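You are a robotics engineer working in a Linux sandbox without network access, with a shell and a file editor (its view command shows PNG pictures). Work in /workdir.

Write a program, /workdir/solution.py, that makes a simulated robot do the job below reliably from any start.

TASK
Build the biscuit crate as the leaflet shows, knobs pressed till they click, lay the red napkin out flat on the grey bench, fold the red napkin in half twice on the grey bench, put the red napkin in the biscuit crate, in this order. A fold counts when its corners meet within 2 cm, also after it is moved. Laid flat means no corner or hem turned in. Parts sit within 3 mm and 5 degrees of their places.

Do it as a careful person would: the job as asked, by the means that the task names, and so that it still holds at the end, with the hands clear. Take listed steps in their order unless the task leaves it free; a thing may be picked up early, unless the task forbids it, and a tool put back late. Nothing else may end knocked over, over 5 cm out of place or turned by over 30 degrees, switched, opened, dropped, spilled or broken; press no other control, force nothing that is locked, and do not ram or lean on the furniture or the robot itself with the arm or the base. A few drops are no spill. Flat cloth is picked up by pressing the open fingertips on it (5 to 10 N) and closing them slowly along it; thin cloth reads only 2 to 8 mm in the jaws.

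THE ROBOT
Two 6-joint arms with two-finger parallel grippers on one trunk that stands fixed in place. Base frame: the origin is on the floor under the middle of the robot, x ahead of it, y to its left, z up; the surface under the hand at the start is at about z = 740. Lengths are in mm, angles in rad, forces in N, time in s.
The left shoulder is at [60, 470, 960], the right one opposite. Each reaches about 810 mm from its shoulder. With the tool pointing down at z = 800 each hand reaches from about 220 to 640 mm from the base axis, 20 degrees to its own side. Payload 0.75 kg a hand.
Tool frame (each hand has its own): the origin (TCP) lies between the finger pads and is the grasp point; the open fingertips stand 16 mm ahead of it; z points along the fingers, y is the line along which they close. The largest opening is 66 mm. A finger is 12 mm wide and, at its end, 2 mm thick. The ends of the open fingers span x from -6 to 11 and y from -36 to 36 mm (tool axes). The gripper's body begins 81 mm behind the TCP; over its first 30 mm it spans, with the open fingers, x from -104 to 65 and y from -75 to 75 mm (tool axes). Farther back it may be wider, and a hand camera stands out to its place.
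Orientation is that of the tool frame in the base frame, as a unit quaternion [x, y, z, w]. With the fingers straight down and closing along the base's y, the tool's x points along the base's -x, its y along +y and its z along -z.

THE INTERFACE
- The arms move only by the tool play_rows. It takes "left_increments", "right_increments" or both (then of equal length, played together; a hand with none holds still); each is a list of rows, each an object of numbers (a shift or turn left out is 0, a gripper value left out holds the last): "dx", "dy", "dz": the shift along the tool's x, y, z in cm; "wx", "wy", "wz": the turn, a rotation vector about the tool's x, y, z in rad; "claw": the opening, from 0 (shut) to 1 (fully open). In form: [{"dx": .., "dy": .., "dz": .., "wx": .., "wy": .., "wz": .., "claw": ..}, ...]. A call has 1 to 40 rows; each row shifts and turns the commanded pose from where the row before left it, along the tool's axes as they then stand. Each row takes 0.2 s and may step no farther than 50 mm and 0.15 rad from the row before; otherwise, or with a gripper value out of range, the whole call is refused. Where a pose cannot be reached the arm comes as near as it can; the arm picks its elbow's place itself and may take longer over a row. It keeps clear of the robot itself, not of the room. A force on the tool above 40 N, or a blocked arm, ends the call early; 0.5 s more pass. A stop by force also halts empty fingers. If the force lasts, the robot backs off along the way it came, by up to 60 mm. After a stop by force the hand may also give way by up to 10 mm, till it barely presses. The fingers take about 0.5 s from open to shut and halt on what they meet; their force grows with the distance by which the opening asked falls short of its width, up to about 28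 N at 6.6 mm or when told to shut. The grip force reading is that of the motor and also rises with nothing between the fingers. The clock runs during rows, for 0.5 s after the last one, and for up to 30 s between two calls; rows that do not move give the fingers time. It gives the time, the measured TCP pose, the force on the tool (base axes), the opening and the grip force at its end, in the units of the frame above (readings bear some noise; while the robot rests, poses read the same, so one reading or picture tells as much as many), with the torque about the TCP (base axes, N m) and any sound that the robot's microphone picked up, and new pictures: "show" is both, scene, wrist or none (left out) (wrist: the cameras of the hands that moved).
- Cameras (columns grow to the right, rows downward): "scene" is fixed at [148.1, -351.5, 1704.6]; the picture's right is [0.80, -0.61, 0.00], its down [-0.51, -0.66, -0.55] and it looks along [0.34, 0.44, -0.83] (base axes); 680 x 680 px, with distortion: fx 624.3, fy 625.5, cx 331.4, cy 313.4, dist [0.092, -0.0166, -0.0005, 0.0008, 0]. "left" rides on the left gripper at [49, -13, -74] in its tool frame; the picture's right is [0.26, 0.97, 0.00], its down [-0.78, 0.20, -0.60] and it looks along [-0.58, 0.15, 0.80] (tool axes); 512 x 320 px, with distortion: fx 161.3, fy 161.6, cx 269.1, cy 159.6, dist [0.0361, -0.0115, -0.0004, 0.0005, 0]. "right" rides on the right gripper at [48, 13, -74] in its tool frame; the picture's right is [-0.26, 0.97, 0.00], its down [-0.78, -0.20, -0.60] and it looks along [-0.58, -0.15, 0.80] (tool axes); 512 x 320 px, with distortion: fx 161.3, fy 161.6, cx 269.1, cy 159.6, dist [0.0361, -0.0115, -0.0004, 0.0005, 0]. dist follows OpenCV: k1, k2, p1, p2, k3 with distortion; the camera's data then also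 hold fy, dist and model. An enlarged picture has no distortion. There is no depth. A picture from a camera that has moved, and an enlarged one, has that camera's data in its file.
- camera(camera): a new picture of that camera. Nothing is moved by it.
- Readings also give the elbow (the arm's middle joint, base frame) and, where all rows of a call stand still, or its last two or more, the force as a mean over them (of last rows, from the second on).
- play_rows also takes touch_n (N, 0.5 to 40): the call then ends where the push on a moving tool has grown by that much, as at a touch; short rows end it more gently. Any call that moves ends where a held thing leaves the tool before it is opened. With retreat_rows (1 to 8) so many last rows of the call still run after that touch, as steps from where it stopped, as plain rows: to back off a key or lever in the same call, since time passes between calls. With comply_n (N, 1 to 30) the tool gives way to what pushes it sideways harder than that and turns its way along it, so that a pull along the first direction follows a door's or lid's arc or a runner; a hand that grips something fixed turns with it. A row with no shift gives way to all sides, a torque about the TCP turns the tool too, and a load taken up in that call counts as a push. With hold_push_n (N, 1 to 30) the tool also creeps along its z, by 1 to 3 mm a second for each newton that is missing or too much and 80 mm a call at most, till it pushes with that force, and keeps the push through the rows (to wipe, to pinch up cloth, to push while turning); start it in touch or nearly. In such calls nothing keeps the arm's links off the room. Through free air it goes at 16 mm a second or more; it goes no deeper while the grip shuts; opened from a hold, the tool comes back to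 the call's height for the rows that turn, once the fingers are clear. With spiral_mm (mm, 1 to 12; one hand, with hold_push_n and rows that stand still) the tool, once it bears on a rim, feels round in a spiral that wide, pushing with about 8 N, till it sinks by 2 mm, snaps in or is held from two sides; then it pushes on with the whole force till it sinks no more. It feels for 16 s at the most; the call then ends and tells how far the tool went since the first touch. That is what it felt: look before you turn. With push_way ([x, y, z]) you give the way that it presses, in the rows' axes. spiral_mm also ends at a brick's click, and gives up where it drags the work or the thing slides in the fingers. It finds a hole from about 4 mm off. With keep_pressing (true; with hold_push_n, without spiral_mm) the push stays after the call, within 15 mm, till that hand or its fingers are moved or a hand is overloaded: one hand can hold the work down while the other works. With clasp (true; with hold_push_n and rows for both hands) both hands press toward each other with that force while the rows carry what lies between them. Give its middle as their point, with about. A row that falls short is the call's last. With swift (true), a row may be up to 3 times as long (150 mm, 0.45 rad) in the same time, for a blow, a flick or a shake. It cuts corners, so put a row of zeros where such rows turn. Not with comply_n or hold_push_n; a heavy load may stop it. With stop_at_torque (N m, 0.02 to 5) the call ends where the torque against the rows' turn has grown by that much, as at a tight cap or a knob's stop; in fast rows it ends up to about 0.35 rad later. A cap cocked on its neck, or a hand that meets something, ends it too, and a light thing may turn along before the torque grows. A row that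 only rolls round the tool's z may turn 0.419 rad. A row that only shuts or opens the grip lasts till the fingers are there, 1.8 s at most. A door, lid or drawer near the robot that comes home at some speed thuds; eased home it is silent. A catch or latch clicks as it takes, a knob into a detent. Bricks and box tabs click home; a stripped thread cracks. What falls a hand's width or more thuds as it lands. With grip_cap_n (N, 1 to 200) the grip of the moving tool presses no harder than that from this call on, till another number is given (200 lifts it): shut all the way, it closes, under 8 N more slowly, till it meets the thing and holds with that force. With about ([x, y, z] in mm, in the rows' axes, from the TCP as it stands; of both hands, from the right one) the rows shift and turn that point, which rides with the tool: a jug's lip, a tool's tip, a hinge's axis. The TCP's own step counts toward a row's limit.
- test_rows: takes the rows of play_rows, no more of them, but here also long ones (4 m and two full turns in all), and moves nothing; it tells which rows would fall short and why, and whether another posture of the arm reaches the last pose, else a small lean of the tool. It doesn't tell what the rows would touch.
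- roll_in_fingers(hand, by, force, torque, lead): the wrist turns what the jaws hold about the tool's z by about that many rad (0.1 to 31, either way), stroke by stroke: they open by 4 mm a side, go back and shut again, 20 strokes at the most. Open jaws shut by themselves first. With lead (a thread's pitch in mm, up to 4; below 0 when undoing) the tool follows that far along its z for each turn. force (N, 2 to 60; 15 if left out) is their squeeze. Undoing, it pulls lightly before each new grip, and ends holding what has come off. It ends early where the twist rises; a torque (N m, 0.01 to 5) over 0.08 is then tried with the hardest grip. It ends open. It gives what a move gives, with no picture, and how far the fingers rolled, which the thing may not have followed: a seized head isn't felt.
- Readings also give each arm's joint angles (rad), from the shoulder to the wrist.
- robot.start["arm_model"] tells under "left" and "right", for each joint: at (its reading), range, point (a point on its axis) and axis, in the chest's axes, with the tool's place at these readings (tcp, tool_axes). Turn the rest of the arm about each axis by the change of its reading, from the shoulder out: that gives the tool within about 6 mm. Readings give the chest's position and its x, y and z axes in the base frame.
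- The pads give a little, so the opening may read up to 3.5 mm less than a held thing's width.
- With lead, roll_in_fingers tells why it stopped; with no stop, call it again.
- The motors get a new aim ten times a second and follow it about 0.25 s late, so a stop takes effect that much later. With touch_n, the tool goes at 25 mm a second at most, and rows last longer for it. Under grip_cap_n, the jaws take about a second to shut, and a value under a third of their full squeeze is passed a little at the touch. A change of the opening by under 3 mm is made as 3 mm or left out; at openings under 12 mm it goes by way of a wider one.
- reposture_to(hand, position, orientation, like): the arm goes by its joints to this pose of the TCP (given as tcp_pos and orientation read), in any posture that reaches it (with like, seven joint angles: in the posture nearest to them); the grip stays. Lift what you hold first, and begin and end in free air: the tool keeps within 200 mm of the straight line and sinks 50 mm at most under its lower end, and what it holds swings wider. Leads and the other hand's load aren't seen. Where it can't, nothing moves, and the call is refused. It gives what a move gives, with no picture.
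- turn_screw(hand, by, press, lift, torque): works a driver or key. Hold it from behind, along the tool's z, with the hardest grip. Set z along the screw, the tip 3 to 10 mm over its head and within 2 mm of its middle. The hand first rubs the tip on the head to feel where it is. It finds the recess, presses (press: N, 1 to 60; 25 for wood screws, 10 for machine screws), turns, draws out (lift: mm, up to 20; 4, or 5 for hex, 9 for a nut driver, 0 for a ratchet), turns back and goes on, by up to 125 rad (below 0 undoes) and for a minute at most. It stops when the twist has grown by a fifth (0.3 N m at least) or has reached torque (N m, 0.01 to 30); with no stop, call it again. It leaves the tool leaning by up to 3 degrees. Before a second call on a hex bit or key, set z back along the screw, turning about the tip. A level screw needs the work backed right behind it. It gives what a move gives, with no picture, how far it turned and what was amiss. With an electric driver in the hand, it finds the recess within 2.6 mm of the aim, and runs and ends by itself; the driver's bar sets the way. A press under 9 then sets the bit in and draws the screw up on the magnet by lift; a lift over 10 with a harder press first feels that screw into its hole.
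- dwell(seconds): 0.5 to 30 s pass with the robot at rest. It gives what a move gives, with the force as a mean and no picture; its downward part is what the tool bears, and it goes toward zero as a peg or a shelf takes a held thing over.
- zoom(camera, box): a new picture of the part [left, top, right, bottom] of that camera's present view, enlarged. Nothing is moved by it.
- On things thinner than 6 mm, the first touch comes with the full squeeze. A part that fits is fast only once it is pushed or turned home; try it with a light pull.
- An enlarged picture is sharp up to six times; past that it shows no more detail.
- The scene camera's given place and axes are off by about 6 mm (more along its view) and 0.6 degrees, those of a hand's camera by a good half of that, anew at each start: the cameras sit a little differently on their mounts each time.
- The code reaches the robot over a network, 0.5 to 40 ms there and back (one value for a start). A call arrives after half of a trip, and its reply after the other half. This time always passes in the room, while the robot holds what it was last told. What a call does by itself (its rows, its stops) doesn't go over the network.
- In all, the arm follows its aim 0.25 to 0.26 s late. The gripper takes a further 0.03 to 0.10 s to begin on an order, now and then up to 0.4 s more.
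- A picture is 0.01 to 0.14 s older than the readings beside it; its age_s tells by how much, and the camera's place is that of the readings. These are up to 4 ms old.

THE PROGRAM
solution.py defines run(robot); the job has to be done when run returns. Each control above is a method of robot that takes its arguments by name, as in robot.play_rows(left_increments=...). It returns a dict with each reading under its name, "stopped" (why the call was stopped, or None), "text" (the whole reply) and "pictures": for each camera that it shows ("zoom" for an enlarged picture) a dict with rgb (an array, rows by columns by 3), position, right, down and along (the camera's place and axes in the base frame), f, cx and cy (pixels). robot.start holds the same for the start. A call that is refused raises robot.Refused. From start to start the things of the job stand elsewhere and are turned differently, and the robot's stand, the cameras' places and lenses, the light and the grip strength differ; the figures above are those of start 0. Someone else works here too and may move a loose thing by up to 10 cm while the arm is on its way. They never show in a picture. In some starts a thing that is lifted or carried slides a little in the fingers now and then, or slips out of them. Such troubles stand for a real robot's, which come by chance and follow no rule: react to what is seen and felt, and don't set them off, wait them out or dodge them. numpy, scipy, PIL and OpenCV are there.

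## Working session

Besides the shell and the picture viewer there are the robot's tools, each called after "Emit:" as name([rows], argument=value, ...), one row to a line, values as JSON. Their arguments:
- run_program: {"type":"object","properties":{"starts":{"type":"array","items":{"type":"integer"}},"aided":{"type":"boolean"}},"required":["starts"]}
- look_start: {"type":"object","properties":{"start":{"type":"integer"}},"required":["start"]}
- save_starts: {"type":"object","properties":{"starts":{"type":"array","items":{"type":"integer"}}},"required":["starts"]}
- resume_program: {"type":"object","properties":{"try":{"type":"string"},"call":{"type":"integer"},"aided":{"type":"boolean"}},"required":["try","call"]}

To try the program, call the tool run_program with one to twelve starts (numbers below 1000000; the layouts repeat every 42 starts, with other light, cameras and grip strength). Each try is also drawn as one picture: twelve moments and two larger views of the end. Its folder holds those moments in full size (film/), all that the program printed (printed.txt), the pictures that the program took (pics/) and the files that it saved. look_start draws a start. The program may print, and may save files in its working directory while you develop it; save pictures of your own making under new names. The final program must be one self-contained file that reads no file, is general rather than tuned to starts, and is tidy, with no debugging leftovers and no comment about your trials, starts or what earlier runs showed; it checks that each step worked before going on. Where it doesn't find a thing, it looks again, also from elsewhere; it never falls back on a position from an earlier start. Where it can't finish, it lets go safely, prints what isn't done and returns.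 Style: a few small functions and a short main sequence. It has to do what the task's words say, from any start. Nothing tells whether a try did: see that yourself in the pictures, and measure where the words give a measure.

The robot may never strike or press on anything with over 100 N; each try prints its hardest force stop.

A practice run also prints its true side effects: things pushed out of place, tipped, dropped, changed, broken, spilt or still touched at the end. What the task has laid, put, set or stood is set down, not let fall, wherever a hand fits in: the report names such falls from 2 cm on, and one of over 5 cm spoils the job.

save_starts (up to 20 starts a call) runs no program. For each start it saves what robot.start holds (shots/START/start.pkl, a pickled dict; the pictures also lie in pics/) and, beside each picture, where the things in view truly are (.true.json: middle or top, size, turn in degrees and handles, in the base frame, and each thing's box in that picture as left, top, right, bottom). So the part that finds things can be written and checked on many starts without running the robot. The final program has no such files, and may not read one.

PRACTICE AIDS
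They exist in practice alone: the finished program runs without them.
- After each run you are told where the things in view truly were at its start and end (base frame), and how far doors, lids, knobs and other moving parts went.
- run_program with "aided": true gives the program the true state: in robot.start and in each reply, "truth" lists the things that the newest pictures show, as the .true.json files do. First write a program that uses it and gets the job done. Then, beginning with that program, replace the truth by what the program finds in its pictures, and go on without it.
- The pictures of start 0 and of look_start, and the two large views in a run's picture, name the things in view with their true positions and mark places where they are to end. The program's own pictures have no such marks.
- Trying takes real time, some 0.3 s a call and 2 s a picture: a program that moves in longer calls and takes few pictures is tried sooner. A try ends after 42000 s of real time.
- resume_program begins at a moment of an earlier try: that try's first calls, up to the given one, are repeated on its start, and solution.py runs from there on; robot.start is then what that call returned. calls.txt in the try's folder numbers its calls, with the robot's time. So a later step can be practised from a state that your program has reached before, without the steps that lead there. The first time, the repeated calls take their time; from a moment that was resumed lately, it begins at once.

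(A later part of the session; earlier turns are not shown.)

```bash
cd /workdir; cat lib/k_knobs.py lib/h_cell.py
```

```text
# ---------------------------------------------------------------- knobs

STATIONS = (([-100, 30, 0], 175, 68), ([-100, -150, 0], 130, 70), ([20, -20, 0], 150, 75), ([-70, -310, 0], 125, 68))    # from the board
PEG_OUT = PEG_TOP - POST_TOP - 8         # how far a peg stands out of its rail


def hand_points(opening):
    """Points all over the hand, in tool axes."""
    points = [block(*[np.linspace(a, b, (b - a) // 9 + 2) for a, b in box]) for box in HAND_BOXES]
    for z in np.r_[17:-10:-3, -10:-70:-8]:
        back, front, thick = (np.interp(z, [-45, -25, 0, 17], v) for v in ([-28, -20, -9, -1.5], [30, 24, 15, 9], [27, 22, 10, 2]))
        ys = opening / 2 + np.linspace(0, thick, 4)
        points.append(block(np.linspace(back, front, 6), np.r_[ys, -ys], [z]))
    return np.vstack(points)


def relief(things):
    """A function that tells how far points stay above the bench and the things on it."""
    heights = np.full((1800, 1200), BENCH, np.float32)
    for points in sorted((apply(t.T, v) for t in things for v in t.shape.vertices), key=lambda p: p[:, 2].max()):
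        cv2.fillConvexPoly(heights, cv2.convexHull((points[:, :2] + [0, 900]).round().astype(np.int32)), points[:, 2].max())
    heights = cv2.dilate(heights, np.ones((3, 3)))
    return lambda p: (p[:, 2] - heights[(p[:, 1] + 900).astype(int), p[:, 0].astype(int).clip(0)]).min()


def knob_at(head, tilt, toward):
    """The pose of a knob with its head at a point, tipped by tilt toward a heading."""
    return frame(head, turn(Z, toward) @ turn(Y, tilt)) @ frame(-BULB)


def tilt_of(T):
    return np.degrees(np.arccos(np.clip(T[2, 2], -1, 1)))


def match_knob(views, place, cell=0.7, half=48):
    """Rough poses of a knob near a place, the likeliest first: its outline is tried in all attitudes on the red in each picture."""
    span, patches = (np.arange(-half, half) + 0.5) * cell, []
    for picture, eye in views:
        sight = unit(place - eye.T[:3, 3])
        axes = np.array([unit(np.cross(sight, X)), unit(np.cross(sight, np.cross(sight, X)))])
        at = picture.project(place + span[None, :, None] * axes[0] + span[:, None, None] * axes[1], eye.T) - 0.5
        sign = 2 * picture.likeness("red") - 1 + 0.5 * picture.likeness("robot")
        patches.append((axes, cv2.remap(sign, at.astype(np.float32), None, cv2.INTER_LINEAR)))
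    trials, rows = [], np.vstack([axes for axes, _ in patches] + [0.15 * Z])
    for tilt, toward in [(0, 0)] + list(itertools.product((82, 102, 125, 163), range(0, 360, 12))):
        T, score, offsets = knob_at(np.zeros(3), tilt, toward), 0, []
        for axes, sign in patches:
            outline = np.zeros((60, 60), np.float32)
            for vertices in KNOB.vertices:
                cv2.fillConvexPoly(outline, cv2.convexHull(((apply(T, vertices) @ axes.T / cell + 29.5) * 8).astype(np.int32)), 1, shift=3)
            _, top, _, corner = cv2.minMaxLoc(cv2.matchTemplate(sign, outline, cv2.TM_CCORR))
            score, offsets = score + top, offsets + list((np.array(corner) + 30 - half) * cell)
        trials.append((score, shifted(T, place + np.linalg.lstsq(rows, offsets + [0], rcond=None)[0])))
    poses = []
    for _, T in sorted(trials, key=lambda trial: -trial[0]):
        if all(T[:3, 2] @ other[:3, 2] < 0.85 for other in poses):
            poses.append(T)
    return poses[:4]


def red_spots(cell, picture, eye):
    """The places of the small red patches on the bench that belong to nothing known."""
    known = [thing for thing in cell.built if thing.shape.colour in ("red", "cream")]
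    taken = paint(known, lambda p: picture.project(p, eye), eye, tuple(picture.size)) >= 0
    mask = (picture.likeness("red") > 0.5) & ~ndimage.binary_dilation(taken, iterations=4)
    _, _, stats, middles = cv2.connectedComponentsWithStats(mask.astype(np.uint8))
    low, high = (picture.on_level(middles[1:], eye, BENCH + up) for up in (14, 30))
    places = np.where(np.all(np.abs(apply(inv(cell.rack.T), high)[:, :2]) < [121, 68], axis=1, keepdims=True), high, low)
    areas = stats[1:, 4] * (apply(inv(eye), places)[:, 2] / picture.f) ** 2
    return [(area, p) for p, area in zip(places, areas) if 90 < area < 1500 and 225 < p[0] < 640 and -70 < p[1] < cell.left.wall + 20]


def spot_knobs(cell, station):
    """Places where loose knobs may lie, the likeliest first, as the left hand and the scene camera see them."""
    arm = cell.left
    offset, bearing, elevation = STATIONS[station % len(STATIONS)]
    target = apply(cell.rack.T, offset)
    arm.swing(aimed(arm, target, 320, bearing, elevation))
    arm.grip(OPENING, 1)
    spots = [spot for picture, eye in cell.views([target + block([-200, 300], [-400, 300], [0])], [arm]) for spot in red_spots(cell, picture, eye.T)]
    places = []
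    for _, place in sorted(spots, key=lambda spot: abs(np.log(spot[0] / 480))):
        if all(np.linalg.norm(place - other) > 20 for other in places):
            places.append(place)
    log('spots', np.array(places)[:, :2].ravel() if places else None)
    return places


def measure_knob(cell, place):
    """The knob at a place, seen from two sides; None if there is none."""
    arm, views, bearings = cell.left, [], []
    for turned, elevation in ((55, 62), (-55, 62), (0, 60), (110, 66), (-110, 66), (0, 85), (180, 70)):
        bearing = heading(arm.shoulder - place) + turned
        T = aimed(arm, place, 230, bearing, elevation, -0.4 * turned)
        if len(views) < 2 and arm.posture(T) is not None:
            arm.swing(T)
            arm.grip(OPENING, 1)
            views += cell.views([place + block([-26, 26], [-26, 26], [0])], [arm], scene=False)
    knobs = []
    for T in match_knob(views, place):
        knobs.append(Guess(T, KNOB, 3, (10, 10, 0)))
        cell.fit([(picture, Guess(eye.T, None, 1, 0.15)) for picture, eye in views], knobs[-1:], CLOSE)
    knob = max(knobs, key=lambda k: k.share)
    draw('knob', views, [knob], cell.things)
    log('knob', place, [round(k.share, 2) for k in knobs], apply(knob.T, 14 * Z), 'tilt', np.degrees(np.arccos(knob.T[2, 2])), heading(knob.T[:, 2]))
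    return knob if knob.share > 0.35 else None


def knob_hold(lean, flip, depth, spin=0):
    return frame(BULB, turn(Z, spin) @ turn(Y, lean) @ pointing_down(flip)) @ frame([-3, 0, -depth])


def knob_holds(arm, T, things, rise=0.0):
    """For each way to hold a knob, the easiest tool pose at which the hand has it at T: its cost, the pose, and the posture above it."""
    T = knob_at(apply(T, BULB), tilt_of(T), heading(T[:, 2]))
    hand, room_over, best = hand_points(30), relief(things), {}
    for *way, spin in itertools.product(range(0, 180, 6), (0, 180), (10.5, 13), range(0, 360, 10)):
        pose = T @ knob_hold(*way, spin)
        slant = 180 - tilt_of(pose)
        if slant < 68 and abs(pose[2, 1]) < 0.52 and (room := room_over(apply(pose, hand)) + rise) > -2.5:
            cost = (slant / 35) ** 2 + 6 * pose[2, 1] ** 2 + np.exp(1 - 0.5 * room) * 0.5 + 0.4 * (way[2] > 11)
            least = best.get(tuple(way), (np.inf,))[0]
            if cost < least and cost + (way_up := column(arm, pose, CARRY))[0] < least:
                best[tuple(way)] = cost + way_up[0], pose, way_up[1]
    return best


def plan_knob(cell, takes, seats):
    """The easiest move of a knob to any of the seats: cost, tool pose to take it, tool pose on it, and its pose at the end."""
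    plans = [(np.inf, None, None, None)]
    for ends in (knob_holds(cell.left, seat, cell.things + [Guess(cell.rack.T, BOARD)]) for seat in seats):
        plans += [(cost + ends[way][0] + 0.3 * np.abs(q - ends[way][2]).max() + cell.chance.uniform(0, 0.4),
                   pose, knob_hold(*way), ends[way][1] @ inv(knob_hold(*way))) for way, (cost, pose, q) in takes.items() if way in ends]
    return min(plans, key=lambda plan: plan[0])


def knob_takes(cell, knob, places):
    """The ways to take a knob from where it lies. The bench is taken to be as high as the knob's underside."""
    things = cell.things + [Guess(cell.rack.T, BOARD)]
    rise = np.clip(-relief(things)(knob.corners[np.argsort(knob.corners[:, 2])[:1]]), -2, 4)
    others = [Guess(knob_at(p, 0, 0), KNOB) for p in places if np.linalg.norm((p - apply(knob.T, 14 * Z))[:2]) > 20]
    log('rise', rise)
    return knob_holds(cell.left, knob.T, things + others, rise)


def take_knob(cell, knob, pose):
    """Picks a knob up with the tool at this pose. False if it was not there, or did not stay in the fingers."""
    arm = cell.left
    swing_over(arm, pose, CARRY)
    arm.move(shifted(pose, 32 * Z), width=31, step=15, rest=1)
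    arm.settle()
    views = cell.views([knob.corners], [arm], scene=False)
    head = apply(knob.expect(knob.T, 3, (6, 6, 0)).T, BULB)
    cell.fit(views, [knob], (5,) + CLOSE)
    draw('pick', views, [knob], cell.things)
    log('pick', knob.share, apply(knob.T, BULB) - head, deg(gap(knob.prior, knob.T))[3:], 'tool', pose[:3, 2], pose[:3, 0])
    pose = shifted(pose, apply(knob.T, BULB) - head)
    if knob.share > 0.3 and arm.move(shifted(pose, 20 * Z), pose, step=5, rest=2):
        rep(arm, 'at')
        arm.grip(0, 6)
        rep(arm, 'shut')
        arm.rise(arm.goal[2, 3] + 20, 6)
    arm.rise(CARRY)
    return 15 < arm.width < 26


def watch_knob(cell, knob, seat):
    """Fits the knob to what both hands see of it over its peg. False if it, or the crate, is not to be seen there."""
    rail = min((t for t in cell.built if t.shape is RAIL), key=lambda t: np.linalg.norm(t.T[:3, 3] - seat[:3, 3]))
    anchors = [Guess(cell.base.T, BASE), Guess(rail.T, RAIL, (0.3, 0.3, 0.2), 0.1)]
    views = cell.views([np.vstack([knob.corners, seat[:3, 3] + block([-14, 14], [-14, 14], [-12])])], cell.arms, scene=False, trust=2)
    fit(views, [knob.expect(knob.T, 2.5, (7, 7, 0))] + anchors, [t for t in cell.built if t is not rail], (5,) + CLOSE)
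    draw('peg', views, [knob] + anchors, [t for t in cell.built if t is not rail])
    arm = cell.left #D
    log('  peg', knob.share, [round(a.share, 2) for a in anchors], 'moved', deg(gap(knob.prior, knob.T)), 'off', knob.T[:3, 3] - seat[:3, 3], 'axis', np.degrees(knob.T[:2, 2]), 'err', gap(arm.goal, arm.pose)[:3], 'F', arm.force)
    return knob.share > 0.2 and max(anchor.share for anchor in anchors) > 0.25


def set_on_peg(cell, knob, hold, seat):
    """Lowers the knob in the left hand on to its peg and lets go. False if it does not go on."""
    arm = cell.left

    def look():
        knob.T = arm.pose @ inv(hold)
        return watch_knob(cell, knob, seat) and arm.width > 12

    over = lambda up: shifted(seat @ hold, up * Z)
    is_on = lambda: knob.T[2, 3] - seat[2, 3] < PEG_OUT - 4 and np.linalg.norm((knob.T - seat)[:2, 3]) < 2.5
    swing_over(arm, over(0), CARRY)
    for _ in range(5):
        for up, step in ((PEG_OUT + 14, 8), (PEG_OUT + 5, 3)):
            arm.move(over(arm.goal[2, 3] - over(0)[2, 3] - 3), over(up), step=step, rest=1)
            arm.settle()
            if not look():
                return False
            hold = inv(knob.T) @ arm.pose
        arm.move(over(PEG_OUT + 3), over(1), step=1.5, rest=2)
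        look()
        if not is_on():
            wiggle(arm, 3, 0)
            look()
        if is_on():
            arm.relax(1)
            arm.grip(31)
            arm.rise(CARRY, 15)
            return True
        arm.rise(over(PEG_OUT + 35)[2, 3], 6)
    return False


def press_ways(cell, knob):
    """The ways to set the tips of the nearly shut fingers on top of a knob: cost, arm and tool pose."""
    hand, room_over = hand_points(4), relief([thing for thing in cell.things if thing is not knob])
    for lean, flip, spin in itertools.product(range(0, 41, 4), (0, 180), range(0, 360, 15)):
        R = turn(Z, spin) @ turn(Y, lean) @ pointing_down(flip)
        pose = frame(apply(knob.T, 28 * Z), R) @ frame([np.clip(25 * R[2, 0], -4.5, 4.5) - 3.75, 0, -TIP - 1])
        if room_over(apply(pose, hand)) > 8:
            for arm in cell.arms:
                yield (lean / 10) ** 2 + column(arm, pose, CARRY)[0] + 1.5 * (arm is cell.right), arm, pose


def press_knob(cell, knob):
    """Presses a knob that sits on its peg, harder and harder. True if it clicked."""
    cost, arm, pose = min(press_ways(cell, knob), key=lambda way: way[0])
    log('press plan', cost, arm.side, pose[:3, 2], pose[:3, 1])
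    clicks = arm.clicks
    if arm is cell.right:
        park(cell.left)
    swing_over(arm, pose, CARRY)
    arm.move(shifted(pose, 25 * Z), width=40, step=12, rest=1)
    arm.settle()
    seen = Guess(knob.T, KNOB, (3, 3, 0.5), 0)
    views = cell.views([knob.corners], [arm], scene=False)
    fit(views, [seen], [t for t in cell.things if t is not knob], (5,) + CLOSE)
    draw('press', views, [seen], [t for t in cell.things if t is not knob])
    log('  press look', seen.share, gap(knob.T, seen.T)[:3])
    if seen.share > 0.3:
        pose = shifted(pose, gap(knob.T, seen.T)[:3])
        arm.move(shifted(pose, 12 * Z), width=4, step=5, rest=3)
        arm.settle()
        arm.move(shifted(pose, -2 * Z), step=3, rest=1)
        for force in (6, 10, 14, 18, 21, 24):
            ran = arm.lean_on(-force * Z)
            log('  lean', force, 'off', gap(pose, arm.pose)[:3], 'F', arm.force, 'w', arm.width)
            if not ran or arm.clicks > clicks or arm.pose[2, 3] < pose[2, 3] - 9:
                break
        arm.lean_on(0 * Z)
    arm.rise(CARRY, 12)
    if arm is cell.right:
        watch_from(cell, -110)
    return arm.clicks > clicks


def lay_knob(cell, pose):
    """Sets the knob in the left hand down, with the tool at about this pose."""
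    arm = cell.left
    swing_over(arm, pose, CARRY)
    arm.move(shifted(pose, 25 * Z), step=15)
    arm.move(shifted(pose, -3 * Z), step=4, rest=2)
    arm.play([arm.goal] * 6, np.linspace(22, 34, 6))
    arm.rise(CARRY, 15)


def shift_knob(cell, knob, takes, places):
    """Lays a knob that cannot be taken for a peg on the empty board, where it can: on its side if possible, else as it lies now."""
    spots = [apply(cell.rack.T, [-85, y, 22]) for y in (17.5, -25, 55)]
    spot = next((spot for spot in spots if all(np.linalg.norm((spot - place)[:2]) > 38 for place in places)), spots[0])
    for tilt in (82, tilt_of(knob.T)):
        cost, pose, hold, seat = plan_knob(cell, takes, [knob_at(spot + 7 * (tilt < 45) * Z, tilt, toward) for toward in (90, 180, 270)])
        log('plan rest', tilt, cost)
        if cost < 8.5:
            break
    if cost < np.inf and take_knob(cell, knob, pose):
        lay_knob(cell, seat @ hold)


def fit_knob(cell, knob, places, pegs):
    """Brings a knob on to one of the pegs, or to a better place for that. True if it is on."""
    takes = knob_takes(cell, knob, places)
    cost, pose, hold, seat = plan_knob(cell, takes, [cell.base.T @ peg for peg in pegs])
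    log('plan', cost)
    if cost > 8.5:
        return shift_knob(cell, knob, takes, places)
    if not take_knob(cell, knob, pose):
        return False
    log('seat', seat[:3, 3], 'tool', (seat @ hold)[:3, 2], (seat @ hold)[:3, 0])
    with contextlib.suppress(Failed):
        if set_on_peg(cell, knob, hold, seat):
            cell.built[knob] = min(pegs, key=lambda peg: np.linalg.norm(apply(cell.base.T, peg[:3, 3]) - seat[:3, 3]))
            cell.things.append(knob)
            cell.place_crate(cell.base.T)
            return True
    cell.left.rise(CARRY)
    if cell.left.width > 12:
        lay_knob(cell, pose)


def fit_knobs(cell):
    """Sets a knob on each peg and presses it home. Gives the number of knobs that did not click."""
    pegs, tried, loose = [frame([x, y, POST_TOP + 8]) for x in (-PITCH, PITCH) for y in (-PITCH, PITCH)], [], 0
    watch_from(cell, -110)
    for _ in range(20):
        pegs = [peg for peg in pegs if not any(np.allclose(peg, place) for place in cell.built.values())]
        if not pegs:
            return loose
        log('== knob', len(pegs))
        places, clicks = spot_knobs(cell, len(tried)), cell.left.clicks
        place = min(places, key=lambda p: sum(np.linalg.norm(p - other) < 20 for other in tried), default=None)
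        knob = None if place is None else measure_knob(cell, place)
        find_crate(cell)
        if knob is None or not fit_knob(cell, knob, places, pegs):
            tried.append(np.zeros(3) if place is None else place)
        elif not (cell.left.clicks > clicks or any(press_knob(cell, knob) for _ in range(3))):
            log('NO CLICK')
            loose += 1
    raise Failed("not all knobs are on")


# ---------------------------------------------------------------- looking

CLOSE = (3, 1.5, 0.8, 0.6)               # how far (mm) the rounds of a fit look for an edge
NEAR = (8, 5) + CLOSE
FAR = (30, 20, 12) + NEAR
PATIENCE = 7000.0                        # seconds after which nothing is begun anew


class Cell:
    """The robot, and what is known of the things on the bench."""

    def __init__(self, robot):
        self.robot = robot
        self.arms = self.left, self.right = Arm(robot, "left"), Arm(robot, "right")
        self.scene = Camera(robot, "scene")
        self.scene_eye = self.scene.first.eye
        self.things, self.base, self.rack = [], None, None
        self.watcher = self.right        # the arm whose camera is on the crate
        self.chance = np.random.default_rng(0)     # varies the way of a renewed attempt
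        self.missed = []                 # places where the napkin has just not been got hold of
        self.layings = 0                 # how often in a row the open napkin has been laid out anew
        self.built = {}                  # the parts on the base, each with its place in the base's frame

    def has_time(self):
        return max(arm.clock for arm in self.arms) < PATIENCE

    def other(self, arm):
        return self.left if arm is self.right else self.right

    def place_crate(self, T):
        self.base.T = T
        for part, place in self.built.items():
            part.T = T @ place

    def views(self, regions, arms=(), scene=True, trust=1.0):
        """Enlarged pictures of each region (a set of points), each with a Guess of its camera."""
        views = []
        if scene:
            eye = Guess(self.scene_eye, None, 0.3 * trust, 0.02 * trust)
            views += [(self.scene.shoot(self.scene.box_round(points, eye.T)), eye) for points in regions]
        for arm in arms:
            pictures = [arm.camera.shoot(arm.camera.box_round(points, arm.eye(arm.joints))) for points in regions]
            eye = Guess(arm.eye(arm.joints_of(pictures[len(pictures) // 2])), None, trust, 0.15 * trust)
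            views += [(picture, eye) for picture in pictures]
        return views

    def fit(self, views, things, reaches=NEAR):
        fit(views, things, [t for t in self.things if t not in things], reaches)


def aimed(arm, target, distance, bearing, elevation, roll=0.0, off=25.0):
    """The tool pose from which the hand's camera sees the target clear of the fingers."""
    sight = -(np.cos(np.radians(elevation)) * level(bearing) + np.sin(np.radians(elevation)) * Z)
    right = unit(np.cross(Z, sight))
    axes = np.column_stack([right, np.cross(sight, right), sight]) @ turn(Z, roll) @ turn(X, -off)
    return frame(target - distance * sight, axes) @ inv(arm.mount)


def park(*arms):
    for arm in arms:
        T = frame([250, 470 if arm.side == "left" else -450, 1020], pointing_down())
        if not np.allclose(arm.goal, T):
            arm.swing(T)


def clear_view(cell, middle):
    """Takes the hands to where they hide least of a place from the scene camera."""
    arm, eye = cell.right, cell.scene_eye[:3, 3]
    sights = unit(np.r_[middle[:2], BENCH] + block(*[np.linspace(-210, 210, 11)] * 2, [0]) - eye)

    def hidden(T):
        body = arm.bones(arm.posture(T)).reshape(-1, 3) - eye
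        return np.mean(np.linalg.norm(np.cross(sights[:, None], body), axis=-1).min(1) < 65)

    park(*cell.arms)
    rest = min(arm.goal, frame([230, -620, 950], pointing_down(-40)), frame([760, -450, 930], pointing_down(0, 50)), key=hidden)
    if rest is not arm.goal:
        arm.swing(rest)


def calibrate(cell, arm, base):
    """Finds the errors of an arm's readings by looking at the crate's base from several sides."""
    side = 1 if arm.side == "left" else -1
    for distance, turned, elevation, roll in ((300, 0, 55, 0), (260, 35, 65, 50), (300, -30, 45, -40), (240, 20, 80, -50),
                                              (360, 30, 40, 10), (260, -15, 60, 60), (330, 0, 70, 0)):
        target = base.T[:3, 3] + 30 * Z
        T = aimed(arm, target, distance, heading(arm.shoulder - target) + side * turned, elevation, side * roll)
        if arm.posture(T) is None:
            continue
        arm.swing(T)
        arm.grip(OPENING, 1)
        base.expect(base.T)
        picture = arm.camera.shoot()
        eye = Guess(arm.eye(arm.joints_of(picture)), None, 10, 4)
        cell.fit([(picture, eye)], [base], (30,) + FAR)
        pictures = [arm.camera.shoot(arm.camera.box_round(apply(base.T, block(xs, ys, [0, 80])), eye.T, 0))
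                    for xs in ((-140, -40), (40, 140)) for ys in ((-140, -40), (40, 140))]
        cell.fit([(picture, eye) for picture in pictures], [base], CLOSE)
        log('cal', arm.side, base.matched, base.seen, gap(eye.prior, eye.T)[:3], np.degrees(gap(eye.prior, eye.T)[3:]))
        if base.share > 0.45:
            arm.learn(arm.joints_of(pictures[2]), eye)
    log('errors', np.degrees(arm.errors[:6]), arm.errors[6:12])
```

```bash
cd /workdir; cat lib/j_crate.py; ls runs | tail -50 | tr '\n' ' '; cat strip.py
```

```text
# ---------------------------------------------------------------- sides and rails

CRATE_AT = frame([398, 72, BENCH], turn(Z, -3))      # where the left arm reaches all of the crate
CARRY = BENCH + 165                                  # with the tool this high, what it carries clears the crate


def strain(q):
    """How awkward a posture is: near a joint's end, with the elbow stretched, or with the wrist straight."""
    room = np.minimum(q - LIMITS[:, 0], LIMITS[:, 1] - q)
    straight = np.interp(abs(q[4]), [0, 0.25, 0.5], [20, 1.5, 0])
    return 10 * np.maximum(0.25 - room, 0).sum() + 3 * max(1.0 - q[2], 0) + straight + 0.5 * (q[4] < 0) + 0.1 * abs(q[5])


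def column(arm, T, top):
    """The strain of going straight down to T from the height top, and the posture up there."""
    start = arm.posture(T)
    postures = None if start is None else arm.postures(line(T, shifted(T, (top - T[2, 3]) * Z), step=45), start)
    return (np.inf, None) if postures is None else (max(map(strain, [start] + postures)), postures[-1])


def swing_over(arm, T, top):
    cost, q = column(arm, T, top)
    if q is None:
        raise Failed(f"the {arm.side} arm cannot reach {T[:3, 3].round()}")
    arm.swing(shifted(T, (top - T[2, 3]) * Z), q)


def grip_height(part):
    return 32.0 if part.shape is RAIL else part.shape.corners[:, 2].max() - 14


def wall_holds(part):
    """The ways to hold a side or a rail in its middle, leaning along it, each with a cost."""
    return [((lean / 18) ** 2, frame(grip_height(part) * Z, turn(Y, lean) @ pointing_down(flip)) @ frame(-3 * X))
            for flip in (0, 180) for lean in range(-40, 41, 5)]


def cheapest(arm, ways):
    """Of ways (cost, tool pose at the start, at the end, ...), the one that is easiest for the arm."""
    def effort(way):
        (a, first), (b, last) = (column(arm, T, max(CARRY, T[2, 3] + 50)) for T in way[1:3])
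        return way[0] + a + b + (0.3 * np.abs(first - last).max() if np.isfinite(a + b) else 0)
    cost, best = min(((effort(way), way) for way in ways), key=lambda pair: pair[0])
    log('plan', cost, best[0])
    if not np.isfinite(cost):
        raise Failed(f"a part of the crate is out of the {arm.side} arm's reach")
    return best


def watch_from(cell, bearing):
    """Turns a hand's camera on the crate: the left one from the left, else the right one."""
    cell.watcher = cell.left if bearing > 0 else cell.right
    poses = [aimed(cell.watcher, cell.base.T[:3, 3] + 40 * Z, distance, bearing, elevation) for distance, elevation in ((400, 36), (450, 55), (560, 40))]
    cell.watcher.swing(next((T for T in poses if cell.watcher.posture(T) is not None), poses[0]))


def find_crate(cell):
    """Checks that the crate is where it was, and looks for it if it is not."""
    base, arm = cell.base, cell.watcher
    for attempt in range(4):
        before = base.expect(base.T, (8, 8, 0), (0, 0, 3)).T
        cell.fit(cell.views([base.corners], cell.arms if attempt > 1 else [arm], scene=attempt > 0), [base], (12,) + NEAR)
        log('crate', attempt, base.share, deg(gap(before, base.T))[[0, 1, 5]])
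        if base.share > 0.3:
            return cell.place_crate(base.T)
        cell.place_crate(before)
        picture, eye = (arm.camera.shoot(), arm.eye(arm.joints)) if attempt == 1 else (cell.scene.shoot(), cell.scene_eye)
        search(picture, eye, [base, *cell.built], 140, range(-45, 45, 3))
    raise Failed("the crate is not to be seen")


def crate_holds(cell):
    """Where the crate, as far as it is built, can be held to draw it along."""
    if not cell.built:
        return [(0, frame([-PITCH, y, 45], pointing_down(yaw))) for y in (-PITCH, PITCH) for yaw in (0, 90, -90)]
    tops = {tuple(place[:2, 3]): (part, place) for part, place in cell.built.items() if part.shape is not KNOB}
    return [(cost, place @ hold) for part, place in tops.values() for cost, hold in wall_holds(part)]


def move_crate(cell, arm, goal, within):
    """Draws the crate over the bench while the other hand watches, going past the goal by as much as it lags."""
    base, bearing = cell.base, -110 if arm is cell.left else 100
    arrived = lambda: np.all(np.abs(gap(base.T, goal)[[0, 1, 5]]) < [within, within, within / 90])
    park(arm)
    watch_from(cell, bearing)
    find_crate(cell)
    for _ in range(5):
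        log('move', deg(gap(base.T, goal))[[0, 1, 5]])
        if arrived():
            return
        hold = cheapest(arm, [(cost, base.T @ hold, goal @ hold, hold) for cost, hold in crate_holds(cell)])[3]
        swing_over(arm, base.T @ hold, CARRY + 15)
        arm.move(shifted(base.T @ hold, 60 * Z), width=46, rest=1)
        before = base.T
        find_crate(cell)
        if np.linalg.norm(gap(before, base.T)[:3]) < 8:
            arm.move(base.T @ hold, step=8, rest=1)
            arm.grip(0, 4)
            rep(arm, 'post')
            for _ in range(4):
                if arrived() or arm.width < 3:
                    break
                start, step = arm.goal @ inv(hold), gap(base.T, goal) * [1, 1, 0, 0, 0, 1]
                arm.play([T @ hold for T in line(start, nudged(start, step), step=np.clip(np.linalg.norm(step) / 30, 5, 10))])
                cell.place_crate(frame((arm.pose @ inv(hold))[:3, 3] * [1, 1, 0] + BENCH * Z, goal[:3, :3]))
                if np.linalg.norm(step) > 150:
                    watch_from(cell, bearing)
                find_crate(cell)
                log('  dragged', deg(gap(base.T, goal))[[0, 1, 5]], arm.force)
            arm.relax()
            arm.grip(46)
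        arm.rise(CARRY + 15)
        find_crate(cell)
    raise Failed("the crate does not come to where it is needed")


def take_part(cell, part, hold, opening):
    """Lifts a side or a rail off the board. Gives the tool's pose on it."""
    arm = cell.left
    swing_over(arm, part.T @ hold, CARRY)
    arm.move(shifted(part.T @ hold, 60 * Z), width=opening, rest=1)
    arm.settle()
    part.expect(part.T, (3, 3, 0), (0.2, 0, 1))
    views = cell.views([part.corners], [arm], scene=False)
    cell.fit(views, [part])
    draw('take', views, [part], cell.things)
    log('take', part.share, deg(gap(part.prior, part.T)))
    if part.share < 0.2:
        part.T = part.prior
        raise Failed("a side or a rail is not where it was")
    arm.move(shifted(part.T @ hold, 40 * Z), part.T @ hold, step=8, rest=1)
    arm.grip(0, 4)
    rep(arm, 'shut')
    hold = inv(part.T) @ arm.pose
    hold[1, 3] = 0
    arm.rise(arm.goal[2, 3] + 25, 6)
    arm.rise(CARRY + 25)
    rep(arm, 'lifted')
    check_grip(arm)
    return hold


def check_grip(arm):
    arm.read(arm.robot.dwell(seconds=0.5))
    if arm.width < 2.5:
        raise Failed("a part has slipped out of the fingers")


def best_fit(cell, views, part, starts, shift, tilt, enough=1.0):
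    """Fits a part from each of some poses till one fit is good enough, and keeps the best."""
    fits = []
    for T in starts:
        cell.fit([(picture, Guess(eye.T, None, 0.5, 0.1)) for picture, eye in views], [part.expect(T, shift, tilt)], (14,) + NEAR)
        fits.append((part.share, part.T))
        if part.share > enough:
            break
    log('   best fit', [round(f[0], 2) for f in fits])
    share, part.T = max(fits, key=lambda pair: pair[0])
    return share


def find_part(cell, part, places):
    """Looks for a side or a rail that has been moved or has fallen: at each of some places, and then round them."""
    arm, alike = cell.left, [thing for thing in cell.things if thing is not part and thing.shape.colour == part.shape.colour]
    for T, wide in [(T, wide) for wide in (False, True) for T in places]:
        arm.swing(aimed(arm, T[:3, 3], 330, heading(arm.shoulder - T[:3, 3]), 62))
        arm.grip(OPENING, 1)
        views, starts = cell.views([T[:3, 3] + block(*[np.multiply([-1, 1], 140 + 90 * wide)] * 2, [20])], [arm]), []
        for tilt in (0, 30, -30) + (90, -90) * wide:
            part.T = T @ frame(R=turn(X, tilt))
            if wide:
                search(views[1][0], views[1][1].T, [part], 130, range(-90, 90, 5), alike)
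            starts += [part.T] + [part.T @ frame(20 * Z, turn(Y, slant)) for slant in (-11, 0, 11) if not wide and not tilt]
        share = best_fit(cell, views, part, starts, 8, (12, 4, 4), 0.55)
        draw('find', views, [part], cell.things)
        log('find part', share, part.T[:3, 3], part.T[:3, 2])
        if share > 0.3:
            return
    raise Failed("a side or a rail is not to be seen")


def watch_part(cell, part, hold):
    """Looks at the part in the left hand and at the crate. Gives the tool's pose on the part."""
    arm, base = cell.left, cell.base
    check_grip(arm)
    part.T = arm.pose @ inv(hold)
    ends = [apply(part.T, block([x - 25, x + 25], [-20, 20], [-50, 40])) for x in (-105, 105)]
    views = cell.views(ends + [np.vstack([part.corners, base.corners])], [cell.right], scene=False)
    fit_both = lambda: cell.fit(views, [part.expect(part.T, (4, 1, 4), (0.7, 3, 0.7)), base.expect(base.T, (3, 3, 0), (0, 0, 1))])
    fit_both()
    if part.share < 0.4:                 # it may have slid in the fingers
        slides = [frame(hold[:3, 3] - down * Z, turn(Y, twist)) @ frame(-hold[:3, 3]) for down in (0, 12, 22) for twist in (0, -12, 12, -24, 24)]
        if best_fit(cell, views, part, [part.prior @ slide for slide in slides], (6, 1, 6), (0.7, 5, 0.7), 0.5) < 0.2:
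            part.T = arm.pose @ inv(hold)
        fit_both()
    cell.place_crate(base.T)
    if base.share < 0.25:
        find_crate(cell)
    draw('watch', views, [part, base], cell.things)
    log('  watch', part.share, base.share, 'part', deg(gap(part.prior, part.T)), 'base', deg(gap(base.prior, base.T))[[0, 1, 5]], 'err', gap(arm.goal, arm.pose)[:3], 'F', arm.force)
    return inv(part.T) @ arm.pose


def misfit(part, seat):
    """How far each end of a side or a rail is from its place, in the place's axes."""
    ends = np.array([-PITCH * X, PITCH * X])
    return apply(inv(seat) @ part.T, ends) - ends


def wiggle(arm, radius, twist):
    T = arm.goal
    circles = [np.r_[radius * min(1, a / 540) * level(a), 0, 0, twist * np.sin(np.radians(0.6 * a))] for a in range(0, 1080, 45)]
    arm.play([nudged(T, step) for step in circles] + [T, T], lead=False)


def fit_part(cell, part, place, bearing):
    """Takes a side or a rail from the board and lowers it into its place (given in the base's frame)."""
    arm = cell.left
    opening, entry = (28, PEG_TOP - POST_TOP) if part.shape is RAIL else (20, POST_TOP - FLOOR)
    places = (place, place @ frame(R=turn(Z, 180)))
    if part.T[2, 2] < 0.7:
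        raise Failed("a side or a rail has fallen over")
    hold, place = cheapest(arm, [(cost, part.T @ hold, cell.base.T @ p @ hold, hold, p) for cost, hold in wall_holds(part) for p in places])[3:]
    hold = take_part(cell, part, hold, opening)
    watch_from(cell, bearing)
    over = lambda up: shifted(cell.base.T @ place @ hold, up * Z)
    highest = lambda: misfit(part, cell.base.T @ place)[:, 2].max()
    swing_over(arm, over(0), max(CARRY, over(PEG_TOP - place[2, 3] + 35)[2, 3]))
    for _ in range(8):
        for up, step in ((PEG_TOP - place[2, 3] + 14, 8), (entry + 6, 4)):
            arm.move(over(arm.goal[2, 3] - over(0)[2, 3] - 5), over(up), step=step, rest=1)
            arm.settle()
            hold = watch_part(cell, part, hold)
            log('   misfit', up, misfit(part, cell.base.T @ place).ravel())
        arm.move(over(entry + 4), over(entry - 10), step=2, rest=2)
        hold = watch_part(cell, part, hold)
        log('   misfit in', misfit(part, cell.base.T @ place).ravel())
        if highest() > entry - 4.5:
            wiggle(arm, 2.5, 0.01)
            hold = watch_part(cell, part, hold)
            log('   misfit wiggled', misfit(part, cell.base.T @ place).ravel())
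        if highest() <= entry - 4.5:
            arm.move(over(entry - 13), over(-4), step=4, rest=2)
            hold = watch_part(cell, part, hold)
            log('   misfit down', misfit(part, cell.base.T @ place).ravel())
            if highest() < 2.5:
                break
        arm.rise(over(PEG_TOP - place[2, 3] + 35)[2, 3], 6)
    else:
        raise Failed("a side or a rail does not go into its place")
    arm.relax(1)
    arm.grip(opening + 4)
    arm.rise(CARRY)
    cell.built[part] = place
    cell.place_crate(cell.base.T)


def build_walls(cell, parts):
    green, cream, red, other_green, rail, other_rail = parts
    for part, x, y in ((cream, 1, 0), (red, -1, 0), (green, 0, 1), (other_green, 0, -1), (rail, 0, 1), (other_rail, 0, -1)):
        log('== part', part.shape.colour, x, y)
        place = frame([x * PITCH, y * PITCH, POST_TOP if part.shape is RAIL else FLOOR], turn(Z, 90 * x))
        haunts = part.T, cell.base.T @ place
        persist(cell, lambda _: fit_part(cell, part, place, -70 if x < 0 else -110), 4, lambda _: find_part(cell, part, haunts))
097_start23 097_start25 097_start27 097_start31 097_start32 097_start5 097_start6 098_start10 099_start10 100_start10 101_start13 101_start16 101_start18 101_start2 101_start22 101_start26 101_start29 101_start34 101_start38 101_start4 101_start7 101_start9 102_start13 103_start13 104_start13 105_start13 106_start13 107_start13 108_start13 109_start13 110_start13 111_start13 112_start13 113_start13 114_start13 115_start13 116_start13 117_start13 118_start13 119_start13 120_start13 121_start13 122_start13 123_start13 124_start13 125_start13 126_start13 127_start13 128_start13 129_start13 """Builds the final file from lib/, leaving out the development lines."""
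import ast, glob, re, sys
src = ''.join(open(f).read() for f in sorted(glob.glob('/workdir/lib/[a-z]_*.py')))
DEV = {'log', 'draw', 'draw_look', 'rep', 'nap', 'gaps', 'peek', 'snap', 'checkpoint', 'zoomed'}
drop = set()
for node in ast.walk(ast.parse(src)):
    if isinstance(node, ast.Expr) and isinstance(node.value, ast.Call) and getattr(node.value.func, 'id', '') in DEV:
        drop |= set(range(node.lineno, node.end_lineno + 1))
out = ''.join(l for i, l in enumerate(src.splitlines(True), 1) if i not in drop and not l.rstrip().endswith('#D'))
ast.parse(out)
open(sys.argv[1], 'w').write(out)
print(len(out.splitlines()), 'lines; left over:', re.findall(r'\b(?:%s|P|CLOCK|ORACLE|Spy|deg)[(\[.]' % '|'.join(DEV), out))
```

```bash
cd /workdir; cat lib/g_arm.py lib/i_find.py
```

```text
# ---------------------------------------------------------------- arms

UPPER, FOREARM, HAND, ELBOW_OFFSET = 305.85, 300.0, 199.8, 0.196
FLANGE = np.array([[0.0, 0, 1], [0, 1, 0], [-1, 0, 0]])
LIMITS = np.array([[-2.9, 2.9], [-1.7, 1.19], [0.5, 2.9], [-2.9, 2.9], [-1.65, 2.05], [-2.9, 2.9]])
SLACK = 10.0
EASY = np.array([0, 0, 0, 0, 1.0, 0])
STIFFNESS = np.array([200, 200, 200, 60, 60, 60]) * 1e3      # N mm / rad
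HAND_BOXES = (((-26, 26), (-79, 79), (-98, -70)), ((20, 69), (-35, 35), (-95, -64)),      # the hand's body in tool axes, with a margin
              ((-122, -22), (-28, 28), (-140, -88)), ((-45, 45), (-45, 45), (-250, -98)))
HAND_CORNERS = np.vstack([block(*box) for box in HAND_BOXES])
HAND_BALLS = np.array([[-87, 0, -116, 41], [-2, -26, -75, 62], [-2, 26, -75, 62], [41, 0, -86, 36], [0, 0, -172, 53]])


def links(q):
    """Elbow, wrist and tool pose at the joint angles q, from the shoulder."""
    waist = rotation(q[0] * Z)
    fore = waist @ rotation((q[1] + q[2] - np.pi / 2) * Y) @ rotation(q[3] * X)
    R = fore @ rotation(q[4] * Y) @ rotation(q[5] * X) @ FLANGE
    elbow = UPPER * waist @ [np.sin(q[1] + ELBOW_OFFSET), 0, np.cos(q[1] + ELBOW_OFFSET)]
    wrist = elbow + FOREARM * fore[:, 0]
    return elbow, wrist, frame(wrist + HAND * R[:, 2], R)


def angles(T, near):
    """Joint angles for a tool pose (from the shoulder), the wrist's as near as can be to `near`."""
    w = T[:3, 3] - HAND * T[:3, 2]
    span = np.linalg.norm(w)
    bend = np.arccos(np.clip((span ** 2 - UPPER ** 2 - FOREARM ** 2) / (2 * UPPER * FOREARM), -1, 1))
    q = [np.arctan2(w[1], w[0]),
         np.arccos(w[2] / span) - np.arctan2(FOREARM * np.sin(bend), UPPER + FOREARM * np.cos(bend)) - ELBOW_OFFSET,
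         bend + ELBOW_OFFSET]
    rest = (rotation(q[0] * Z) @ rotation((q[1] + q[2] - np.pi / 2) * Y)).T @ T[:3, :3] @ FLANGE.T
    a, b, c = np.arctan2(rest[1, 0], -rest[2, 0]), np.arccos(np.clip(rest[0, 0], -1, 1)), np.arctan2(rest[0, 1], rest[0, 2])
    wrists = [near[3:] + wrap(np.array(v) - near[3:], 2 * np.pi) for v in ((a, b, c), (a + np.pi, -b, c + np.pi))]
    return np.r_[q, min(wrists, key=lambda v: np.abs(v - near[3:]) @ [1, 1, 0.3])]


def off_trunk(q):
    """How far the hand, as balls (middle and radius), stays from the trunk and from the foot of its arm."""
    x, y, z = apply(links(q)[2], HAND_BALLS[:, :3]).T
    outside = (x - 109, z + 135), (np.hypot(x, y) - 103, z + 81), (np.hypot(x, y) - 74, z + 37)
    return (np.linalg.norm(np.maximum(outside, 0), axis=1) - HAND_BALLS[:, 3]).min()


def between_hands(A, B):
    """How far two hands, as balls, stay from each other."""
    a, b = (apply(T, HAND_BALLS[:, :3]) for T in (A, B))
    return (np.linalg.norm(a[:, None] - b, axis=-1) - HAND_BALLS[:, 3] - HAND_BALLS[:, 3:]).min()


def lags(q):
    """How far friction and weight hold each joint back while its reading rises, and while it falls."""
    lifting = 0.65 + 0.004 * np.hypot(*links(q)[1][:2])
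    return np.radians([[-0.12, 0.25, 0.0, -0.15, -0.25, -0.15], [0.12, lifting, 0.7, 0.15, 0.25, 0.15]])


def line(start, *stops, step=25.0):
    """Poses along straight lines from the start through the stops."""
    path = [start]
    for T in stops:
        A, d = path[-1], gap(path[-1], T)
        n = int(np.ceil(max(np.linalg.norm(d[:3]) / step, np.linalg.norm(d[3:]) / min(0.1, step / 150), 0.5)))
        path += [nudged(A, d * (i + 1) / n) for i in range(n)]
    return path[1:]


def stop_in(reply):
    """Why a call ended early, if it did."""
    return reply["stopped"] or ("out of reach" if "out of reach" in reply["text"] else None)


class Arm:
    """One arm. pose is where the tool truly is, goal where it was last sent, aim what the motors were told for that."""

    def __init__(self, robot, side):
        self.robot, self.side, self.camera = robot, side, Camera(robot, side)
        self.signs = np.array([-1, 1, 1, -1, 1, -1]) if side == "left" else np.ones(6)
        self.shoulder = np.add(robot.start["chest position"], robot.start["arm_model"][side]["point"][1])
        self.errors = np.zeros(15)       # of the joints' zeros, of the shoulder's place, and of the camera's mount
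        self.sightings, self.clicks = [], 0
        self.read(robot.start)
        self.goal, self.q, self.aim, self.way = self.pose, self.joints, self.told(self.joints), np.ones(6)
        self.at, self.trim = self.joints, np.zeros(6)
        self.inner = 1                   # which finger, by the tool's y, is on the side of the cloth that the hand holds
        self.wall = 618.0                # the room's left wall lies beyond this
        self.mount = inv(self.aim) @ self.camera.first.eye

    def read(self, reply):
        get = lambda name: np.array(reply[f"{self.side}_{name}"], float)
        told = frame(get("tcp_pos") - self.shoulder, Rotation.from_quat(get("orientation")).as_matrix())
        self.joints = angles(told, np.delete(get("joint angles"), 2) * self.signs)
        self.width, self.squeeze = float(get("width")), float(get("grasp_force"))
        self.force = get("wrist_force") #D
        self.stopped, self.clock = stop_in(reply), reply["clock"]
        self.clicks += any(line.startswith("heard") and ("snap" in line or "click" in line) for line in reply["text"].splitlines())

    @property
    def pose(self):
        return self.forward(self.joints, self.errors)

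    def bones(self, q):
        """Points along the upper arm, the forearm and the hand."""
        elbow, wrist, tool = links(q)
        return np.linspace([0 * Z, elbow, wrist], [elbow, wrist, tool[:3, 3]], 16, axis=1) + self.shoulder

    def told(self, q):
        return shifted(links(q)[2], self.shoulder)

    def forward(self, q, errors):
        return shifted(links(q + errors[:6])[2], self.shoulder + errors[6:9])

    def posture(self, T, near=EASY, slack=0.0):
        """The joint readings at which the tool truly is at T; None where it is out of reach.
        Plans keep a margin, of which a move may use some (slack, mm) for its corrections."""
        q = angles(shifted(T, -self.shoulder - self.errors[6:9]), near) - self.errors[:6]
        x, y, z = apply(T, HAND_CORNERS).T
        by_shelf, by_leaflet = (x > 500) & (y < -540 - slack), (y > -190) & (z < 1020) & (x > 655 + slack + 0.45 * (z - BENCH))
        clear = y.max() < self.wall + slack and not np.any(by_shelf | by_leaflet)
        within = np.all(np.abs(q - LIMITS.mean(1)) < np.ptp(LIMITS, axis=1) / 2 + 0.012 * slack)
        return q if clear and within and (x.min() > 220 or off_trunk(q) > 6 - 2 * slack) else None

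    def postures(self, path, q, slack=0.0):
        """The joint readings along a path that begins next to q; None where the arm cannot follow it."""
        found = [q]
        for T in path:
            found.append(self.posture(T, found[-1], slack))
            if found[-1] is None or np.abs(found[-1] - found[-2]).max() > 0.6:
                return None
        return found[1:]

    # the camera on the hand

    def joints_of(self, picture):
        return angles(shifted(picture.eye @ inv(self.mount), -self.shoulder), self.joints)

    def eye(self, q, errors=None):
        errors = self.errors if errors is None else errors
        return self.forward(q, errors) @ nudged(self.mount, errors[9:])

    def learn(self, q, eye):
        """Takes in where the camera was found to be at these joint readings, and works out the arm's errors anew."""
        noise = eye.doubt + np.diag(np.repeat([0.3, 0.001], 3)) ** 2
        self.sightings.append((q, eye.T, np.linalg.cholesky(np.linalg.inv(noise)).T))
        usual = np.r_[np.radians([1, 0.7, 0.7, 3, 3, 3]), 5, 5, 3, 4, 4, 4, np.radians([0.35] * 3)]
        misses = lambda x: np.concatenate([x] + [w @ gap(self.eye(q, x * usual), T) for q, T, w in self.sightings])
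        self.errors = least_squares(misses, self.errors / usual, loss="soft_l1", f_scale=3).x * usual

    # moving

    def aim_for(self, q, lead=True):
        """What to tell the motors for these readings."""
        if lead:
            moves = np.abs(q - self.at) > 0.0015
            self.way, self.at = np.where(moves, np.sign(q - self.at), self.way), np.where(moves, q, self.at)
        self.q = q
        return self.told(q - np.where(self.way > 0, *lags(q)) + self.trim)

    def aims(self, path, lead):
        postures = self.postures(path, self.q, SLACK)
        if postures is None:
            raise Failed(f"the {self.side} arm cannot reach {path[-1][:3, 3].round()}")
        return [self.aim] + [self.aim_for(q, lead) for q in postures]

    def took(self, reply, path, aims):
        """Notes a reply. After a stop the aim is about where the tool is."""
        self.read(reply)
        self.goal, self.aim = path[-1], aims[-1]
        if self.stopped:
            self.goal, self.q, self.aim, self.trim = self.pose, self.joints, self.told(self.joints - lags(self.joints).mean(0)), np.zeros(6)
        self.at = np.where(np.abs(self.joints - self.at) > 0.009, self.joints, self.at)

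    def play(self, path, width=None, lead=True, **options):
        return play({self: path}, width, lead, **options)

    def move(self, *stops, step=25.0, rest=0, **options):
        path = line(self.goal, *stops, step=step)
        return self.play(path + path[-1:] * rest, **options)

    def grip(self, width, rows=3, **options):
        self.play([self.goal] * rows, width, **options)

    def settle(self):
        """Reads the arm anew, and from now on allows for what its joints have fallen short by."""
        self.read(self.robot.dwell(seconds=0.5))
        self.trim += 0.5 * np.clip(self.q - self.joints, -0.008, 0.008)

    def relax(self, rows=2):
        """Stops pushing on whatever the tool touches."""
        self.play(line(self.goal, self.pose, step=6) + [self.pose] * rows, lead=False)

    def leaning(self, force):
        """The aim at which the tool, which rests on something, pushes on it with this force."""
        slopes = np.array([gap(links(self.q)[2], links(self.q + 1e-4 * d)[2])[:3] / 1e-4 for d in np.eye(6)])
        self.trim = slopes @ force / STIFFNESS
        return self.aim_for(self.q, False)

    def lean_on(self, force):
        aims = [self.aim] + line(self.aim, self.leaning(force), step=2.5)
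        return send({self: [self.goal]}, {self: aims + aims[-1:]})

    def rise(self, height, step=25.0):
        """Goes straight up as far as the arm can, and the rest of the way by raising its upper arm."""
        path = [self.goal] + line(self.goal, shifted(self.goal, max(height - self.goal[2, 3], 0) * Z), step=step)
        while len(path) > 1 and self.postures(path, self.q, SLACK) is None:
            path.pop()
        q = (self.postures(path, self.q, SLACK) or [self.q])[-1]
        while path[-1][2, 3] < height - 3 and q[1] > LIMITS[1, 0]:
            q = q - [0, step / 600, 0, 0, 0, 0]
            path.append(self.forward(q, self.errors))
        self.play(path[1:] or path)

    def off_wall(self, T, q):
        """A pose next to T with room for the hand to turn, and its posture; None if T has that room."""
        short = max(T[1, 3], (T[:3, 3] - HAND * T[:3, 2])[1]) + 135 - self.wall
        postures = self.postures(line(T, shifted(T, -short * Y)), q) if short > 0 else None
        return postures and (shifted(T, -short * Y), postures[-1])

    def swing(self, T, q=None):
        """Goes to T by the joints, through free air."""
        q = self.posture(T) if q is None else q
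        if q is None:
            raise Failed(f"the {self.side} arm cannot reach {T[:3, 3].round()}")
        leaving, coming = self.off_wall(self.goal, self.q), self.off_wall(T, q)
        if leaving:
            self.move(leaving[0])
        self.reposture(*(coming or (T, q)))
        if coming:
            self.move(T)

    def reposture(self, T, q):
        """One move by the joints or, where the robot finds no way at once, several that turn the wrist high over the bench."""
        if not self.by_joints(T, q):
            for wrist in np.linspace(self.joints[3:], q[3:], 5):
                high = np.r_[0.6 * self.signs[0], -0.1, 1.9, wrist]
                self.by_joints(self.forward(high, self.errors), high)
            if not self.by_joints(T, q):
                raise Failed(f"the {self.side} arm finds no way to {T[:3, 3].round()}")

    def by_joints(self, T, q):
        before, self.trim = (self.q, self.at, self.way), np.zeros(6)
        aim = self.aim_for(q)
        try:
            self.took(self.robot.reposture_to(
                hand=self.side, position=aim[:3, 3].tolist(), orientation=Rotation.from_matrix(aim[:3, :3]).as_quat().tolist(),
                like=np.insert(q * self.signs, 2, 0).tolist()), [T], [aim])
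        except self.robot.Refused as reason:
            log('   REFUSED swing', self.side, self.joints, q, str(reason)[:90])
            self.q, self.at, self.way = before
            return False
        return True


def play(paths, width=None, lead=True, **options):
    """Plays a path for one arm, or equally long ones for both. True if it ran to its end."""
    return send(paths, {arm: arm.aims(path, lead) for arm, path in paths.items()}, width, **options)


def send(paths, aims, width=None, jaws=None, **options):
    count = len(next(iter(aims.values()))) - 1
    rows = {arm: [] for arm in paths}
    for i, opening in enumerate(np.broadcast_to(width, count)):
        steps = {arm: gap(poses[i], poses[i + 1]) for arm, poses in aims.items()}
        parts = int(max(max(np.linalg.norm(d[:3]) / 48, np.linalg.norm(d[3:]) / 0.145) for d in steps.values())) + 1
        for (arm, d), k in itertools.product(steps.items(), range(parts)):
            axes = nudged(aims[arm][i], d * k / parts)[:3, :3]
            row = dict(zip(("dx", "dy", "dz", "wx", "wy", "wz"), (np.r_[d[:3] @ axes / 10, d[3:] @ axes] / parts).round(7).tolist()))
            rows[arm].append(row if opening is None or jaws is not None and arm not in jaws else dict(row, claw=float(opening) / OPENING))
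    first = next(iter(paths))
    for i in range(0, len(rows[first]), 40):
        reply = first.robot.play_rows(**{arm.side + "_increments": rows[arm][i:i + 40] for arm in paths}, **options)
        if stop_in(reply):
            break
    for arm, path in paths.items():
        arm.took(reply, path, aims[arm])
    return not stop_in(reply)


# ---------------------------------------------------------------- finding the parts

KIT = ((GREEN, -90, 8), (CREAM, -55, 8), (RED, -20, 8), (GREEN, 15, 8), (RAIL, 53, 20), (RAIL, 96, 20))   # as they stand on their board


def survey(cell):
    """Finds the base and the board of parts, and with them the scene camera's true place."""
    clear_view(cell, (450, 90))
    picture = cell.scene.shoot()
    base = Guess(frame([450, 100, BENCH]), BASE)
    parts = [Guess(frame([475, 400 + y, BENCH + z]), shape) for shape, y, z in KIT]
    rack = Guess(parts[1].T @ frame(17.5 * Y), RACK)
    scores = search(picture, picture.eye, [base], 250, range(-45, 45, 3)), search(picture, picture.eye, parts + [rack], 220, range(-30, 31, 3))
    cell.things = [base, *parts, rack]
    views = cell.views([base.corners, np.vstack([p.corners for p in parts])], trust=25)
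    for reaches in (NEAR, CLOSE):
        base.expect(base.T, (8, 8, 0), (0, 0, 3))
        for part in parts:
            part.expect(part.T, (8, 8, 0), (0.2, 0, 2))
        cell.fit(views, [base, *parts], reaches)
    rack.T = parts[1].T @ frame(17.5 * Y)
    cell.scene_eye = views[0][1].T
    draw('survey', views, cell.things[:-1], cell.things)
    log('survey', *scores, [round(t.share, 2) for t in cell.things], deg(gap(views[0][1].prior, views[0][1].T)))
    cell.base, cell.rack = base, rack
    cell.left.wall = max(cell.left.wall, parts[-1].T[1, 3] + 100)
    park(cell.right)
    return parts
```

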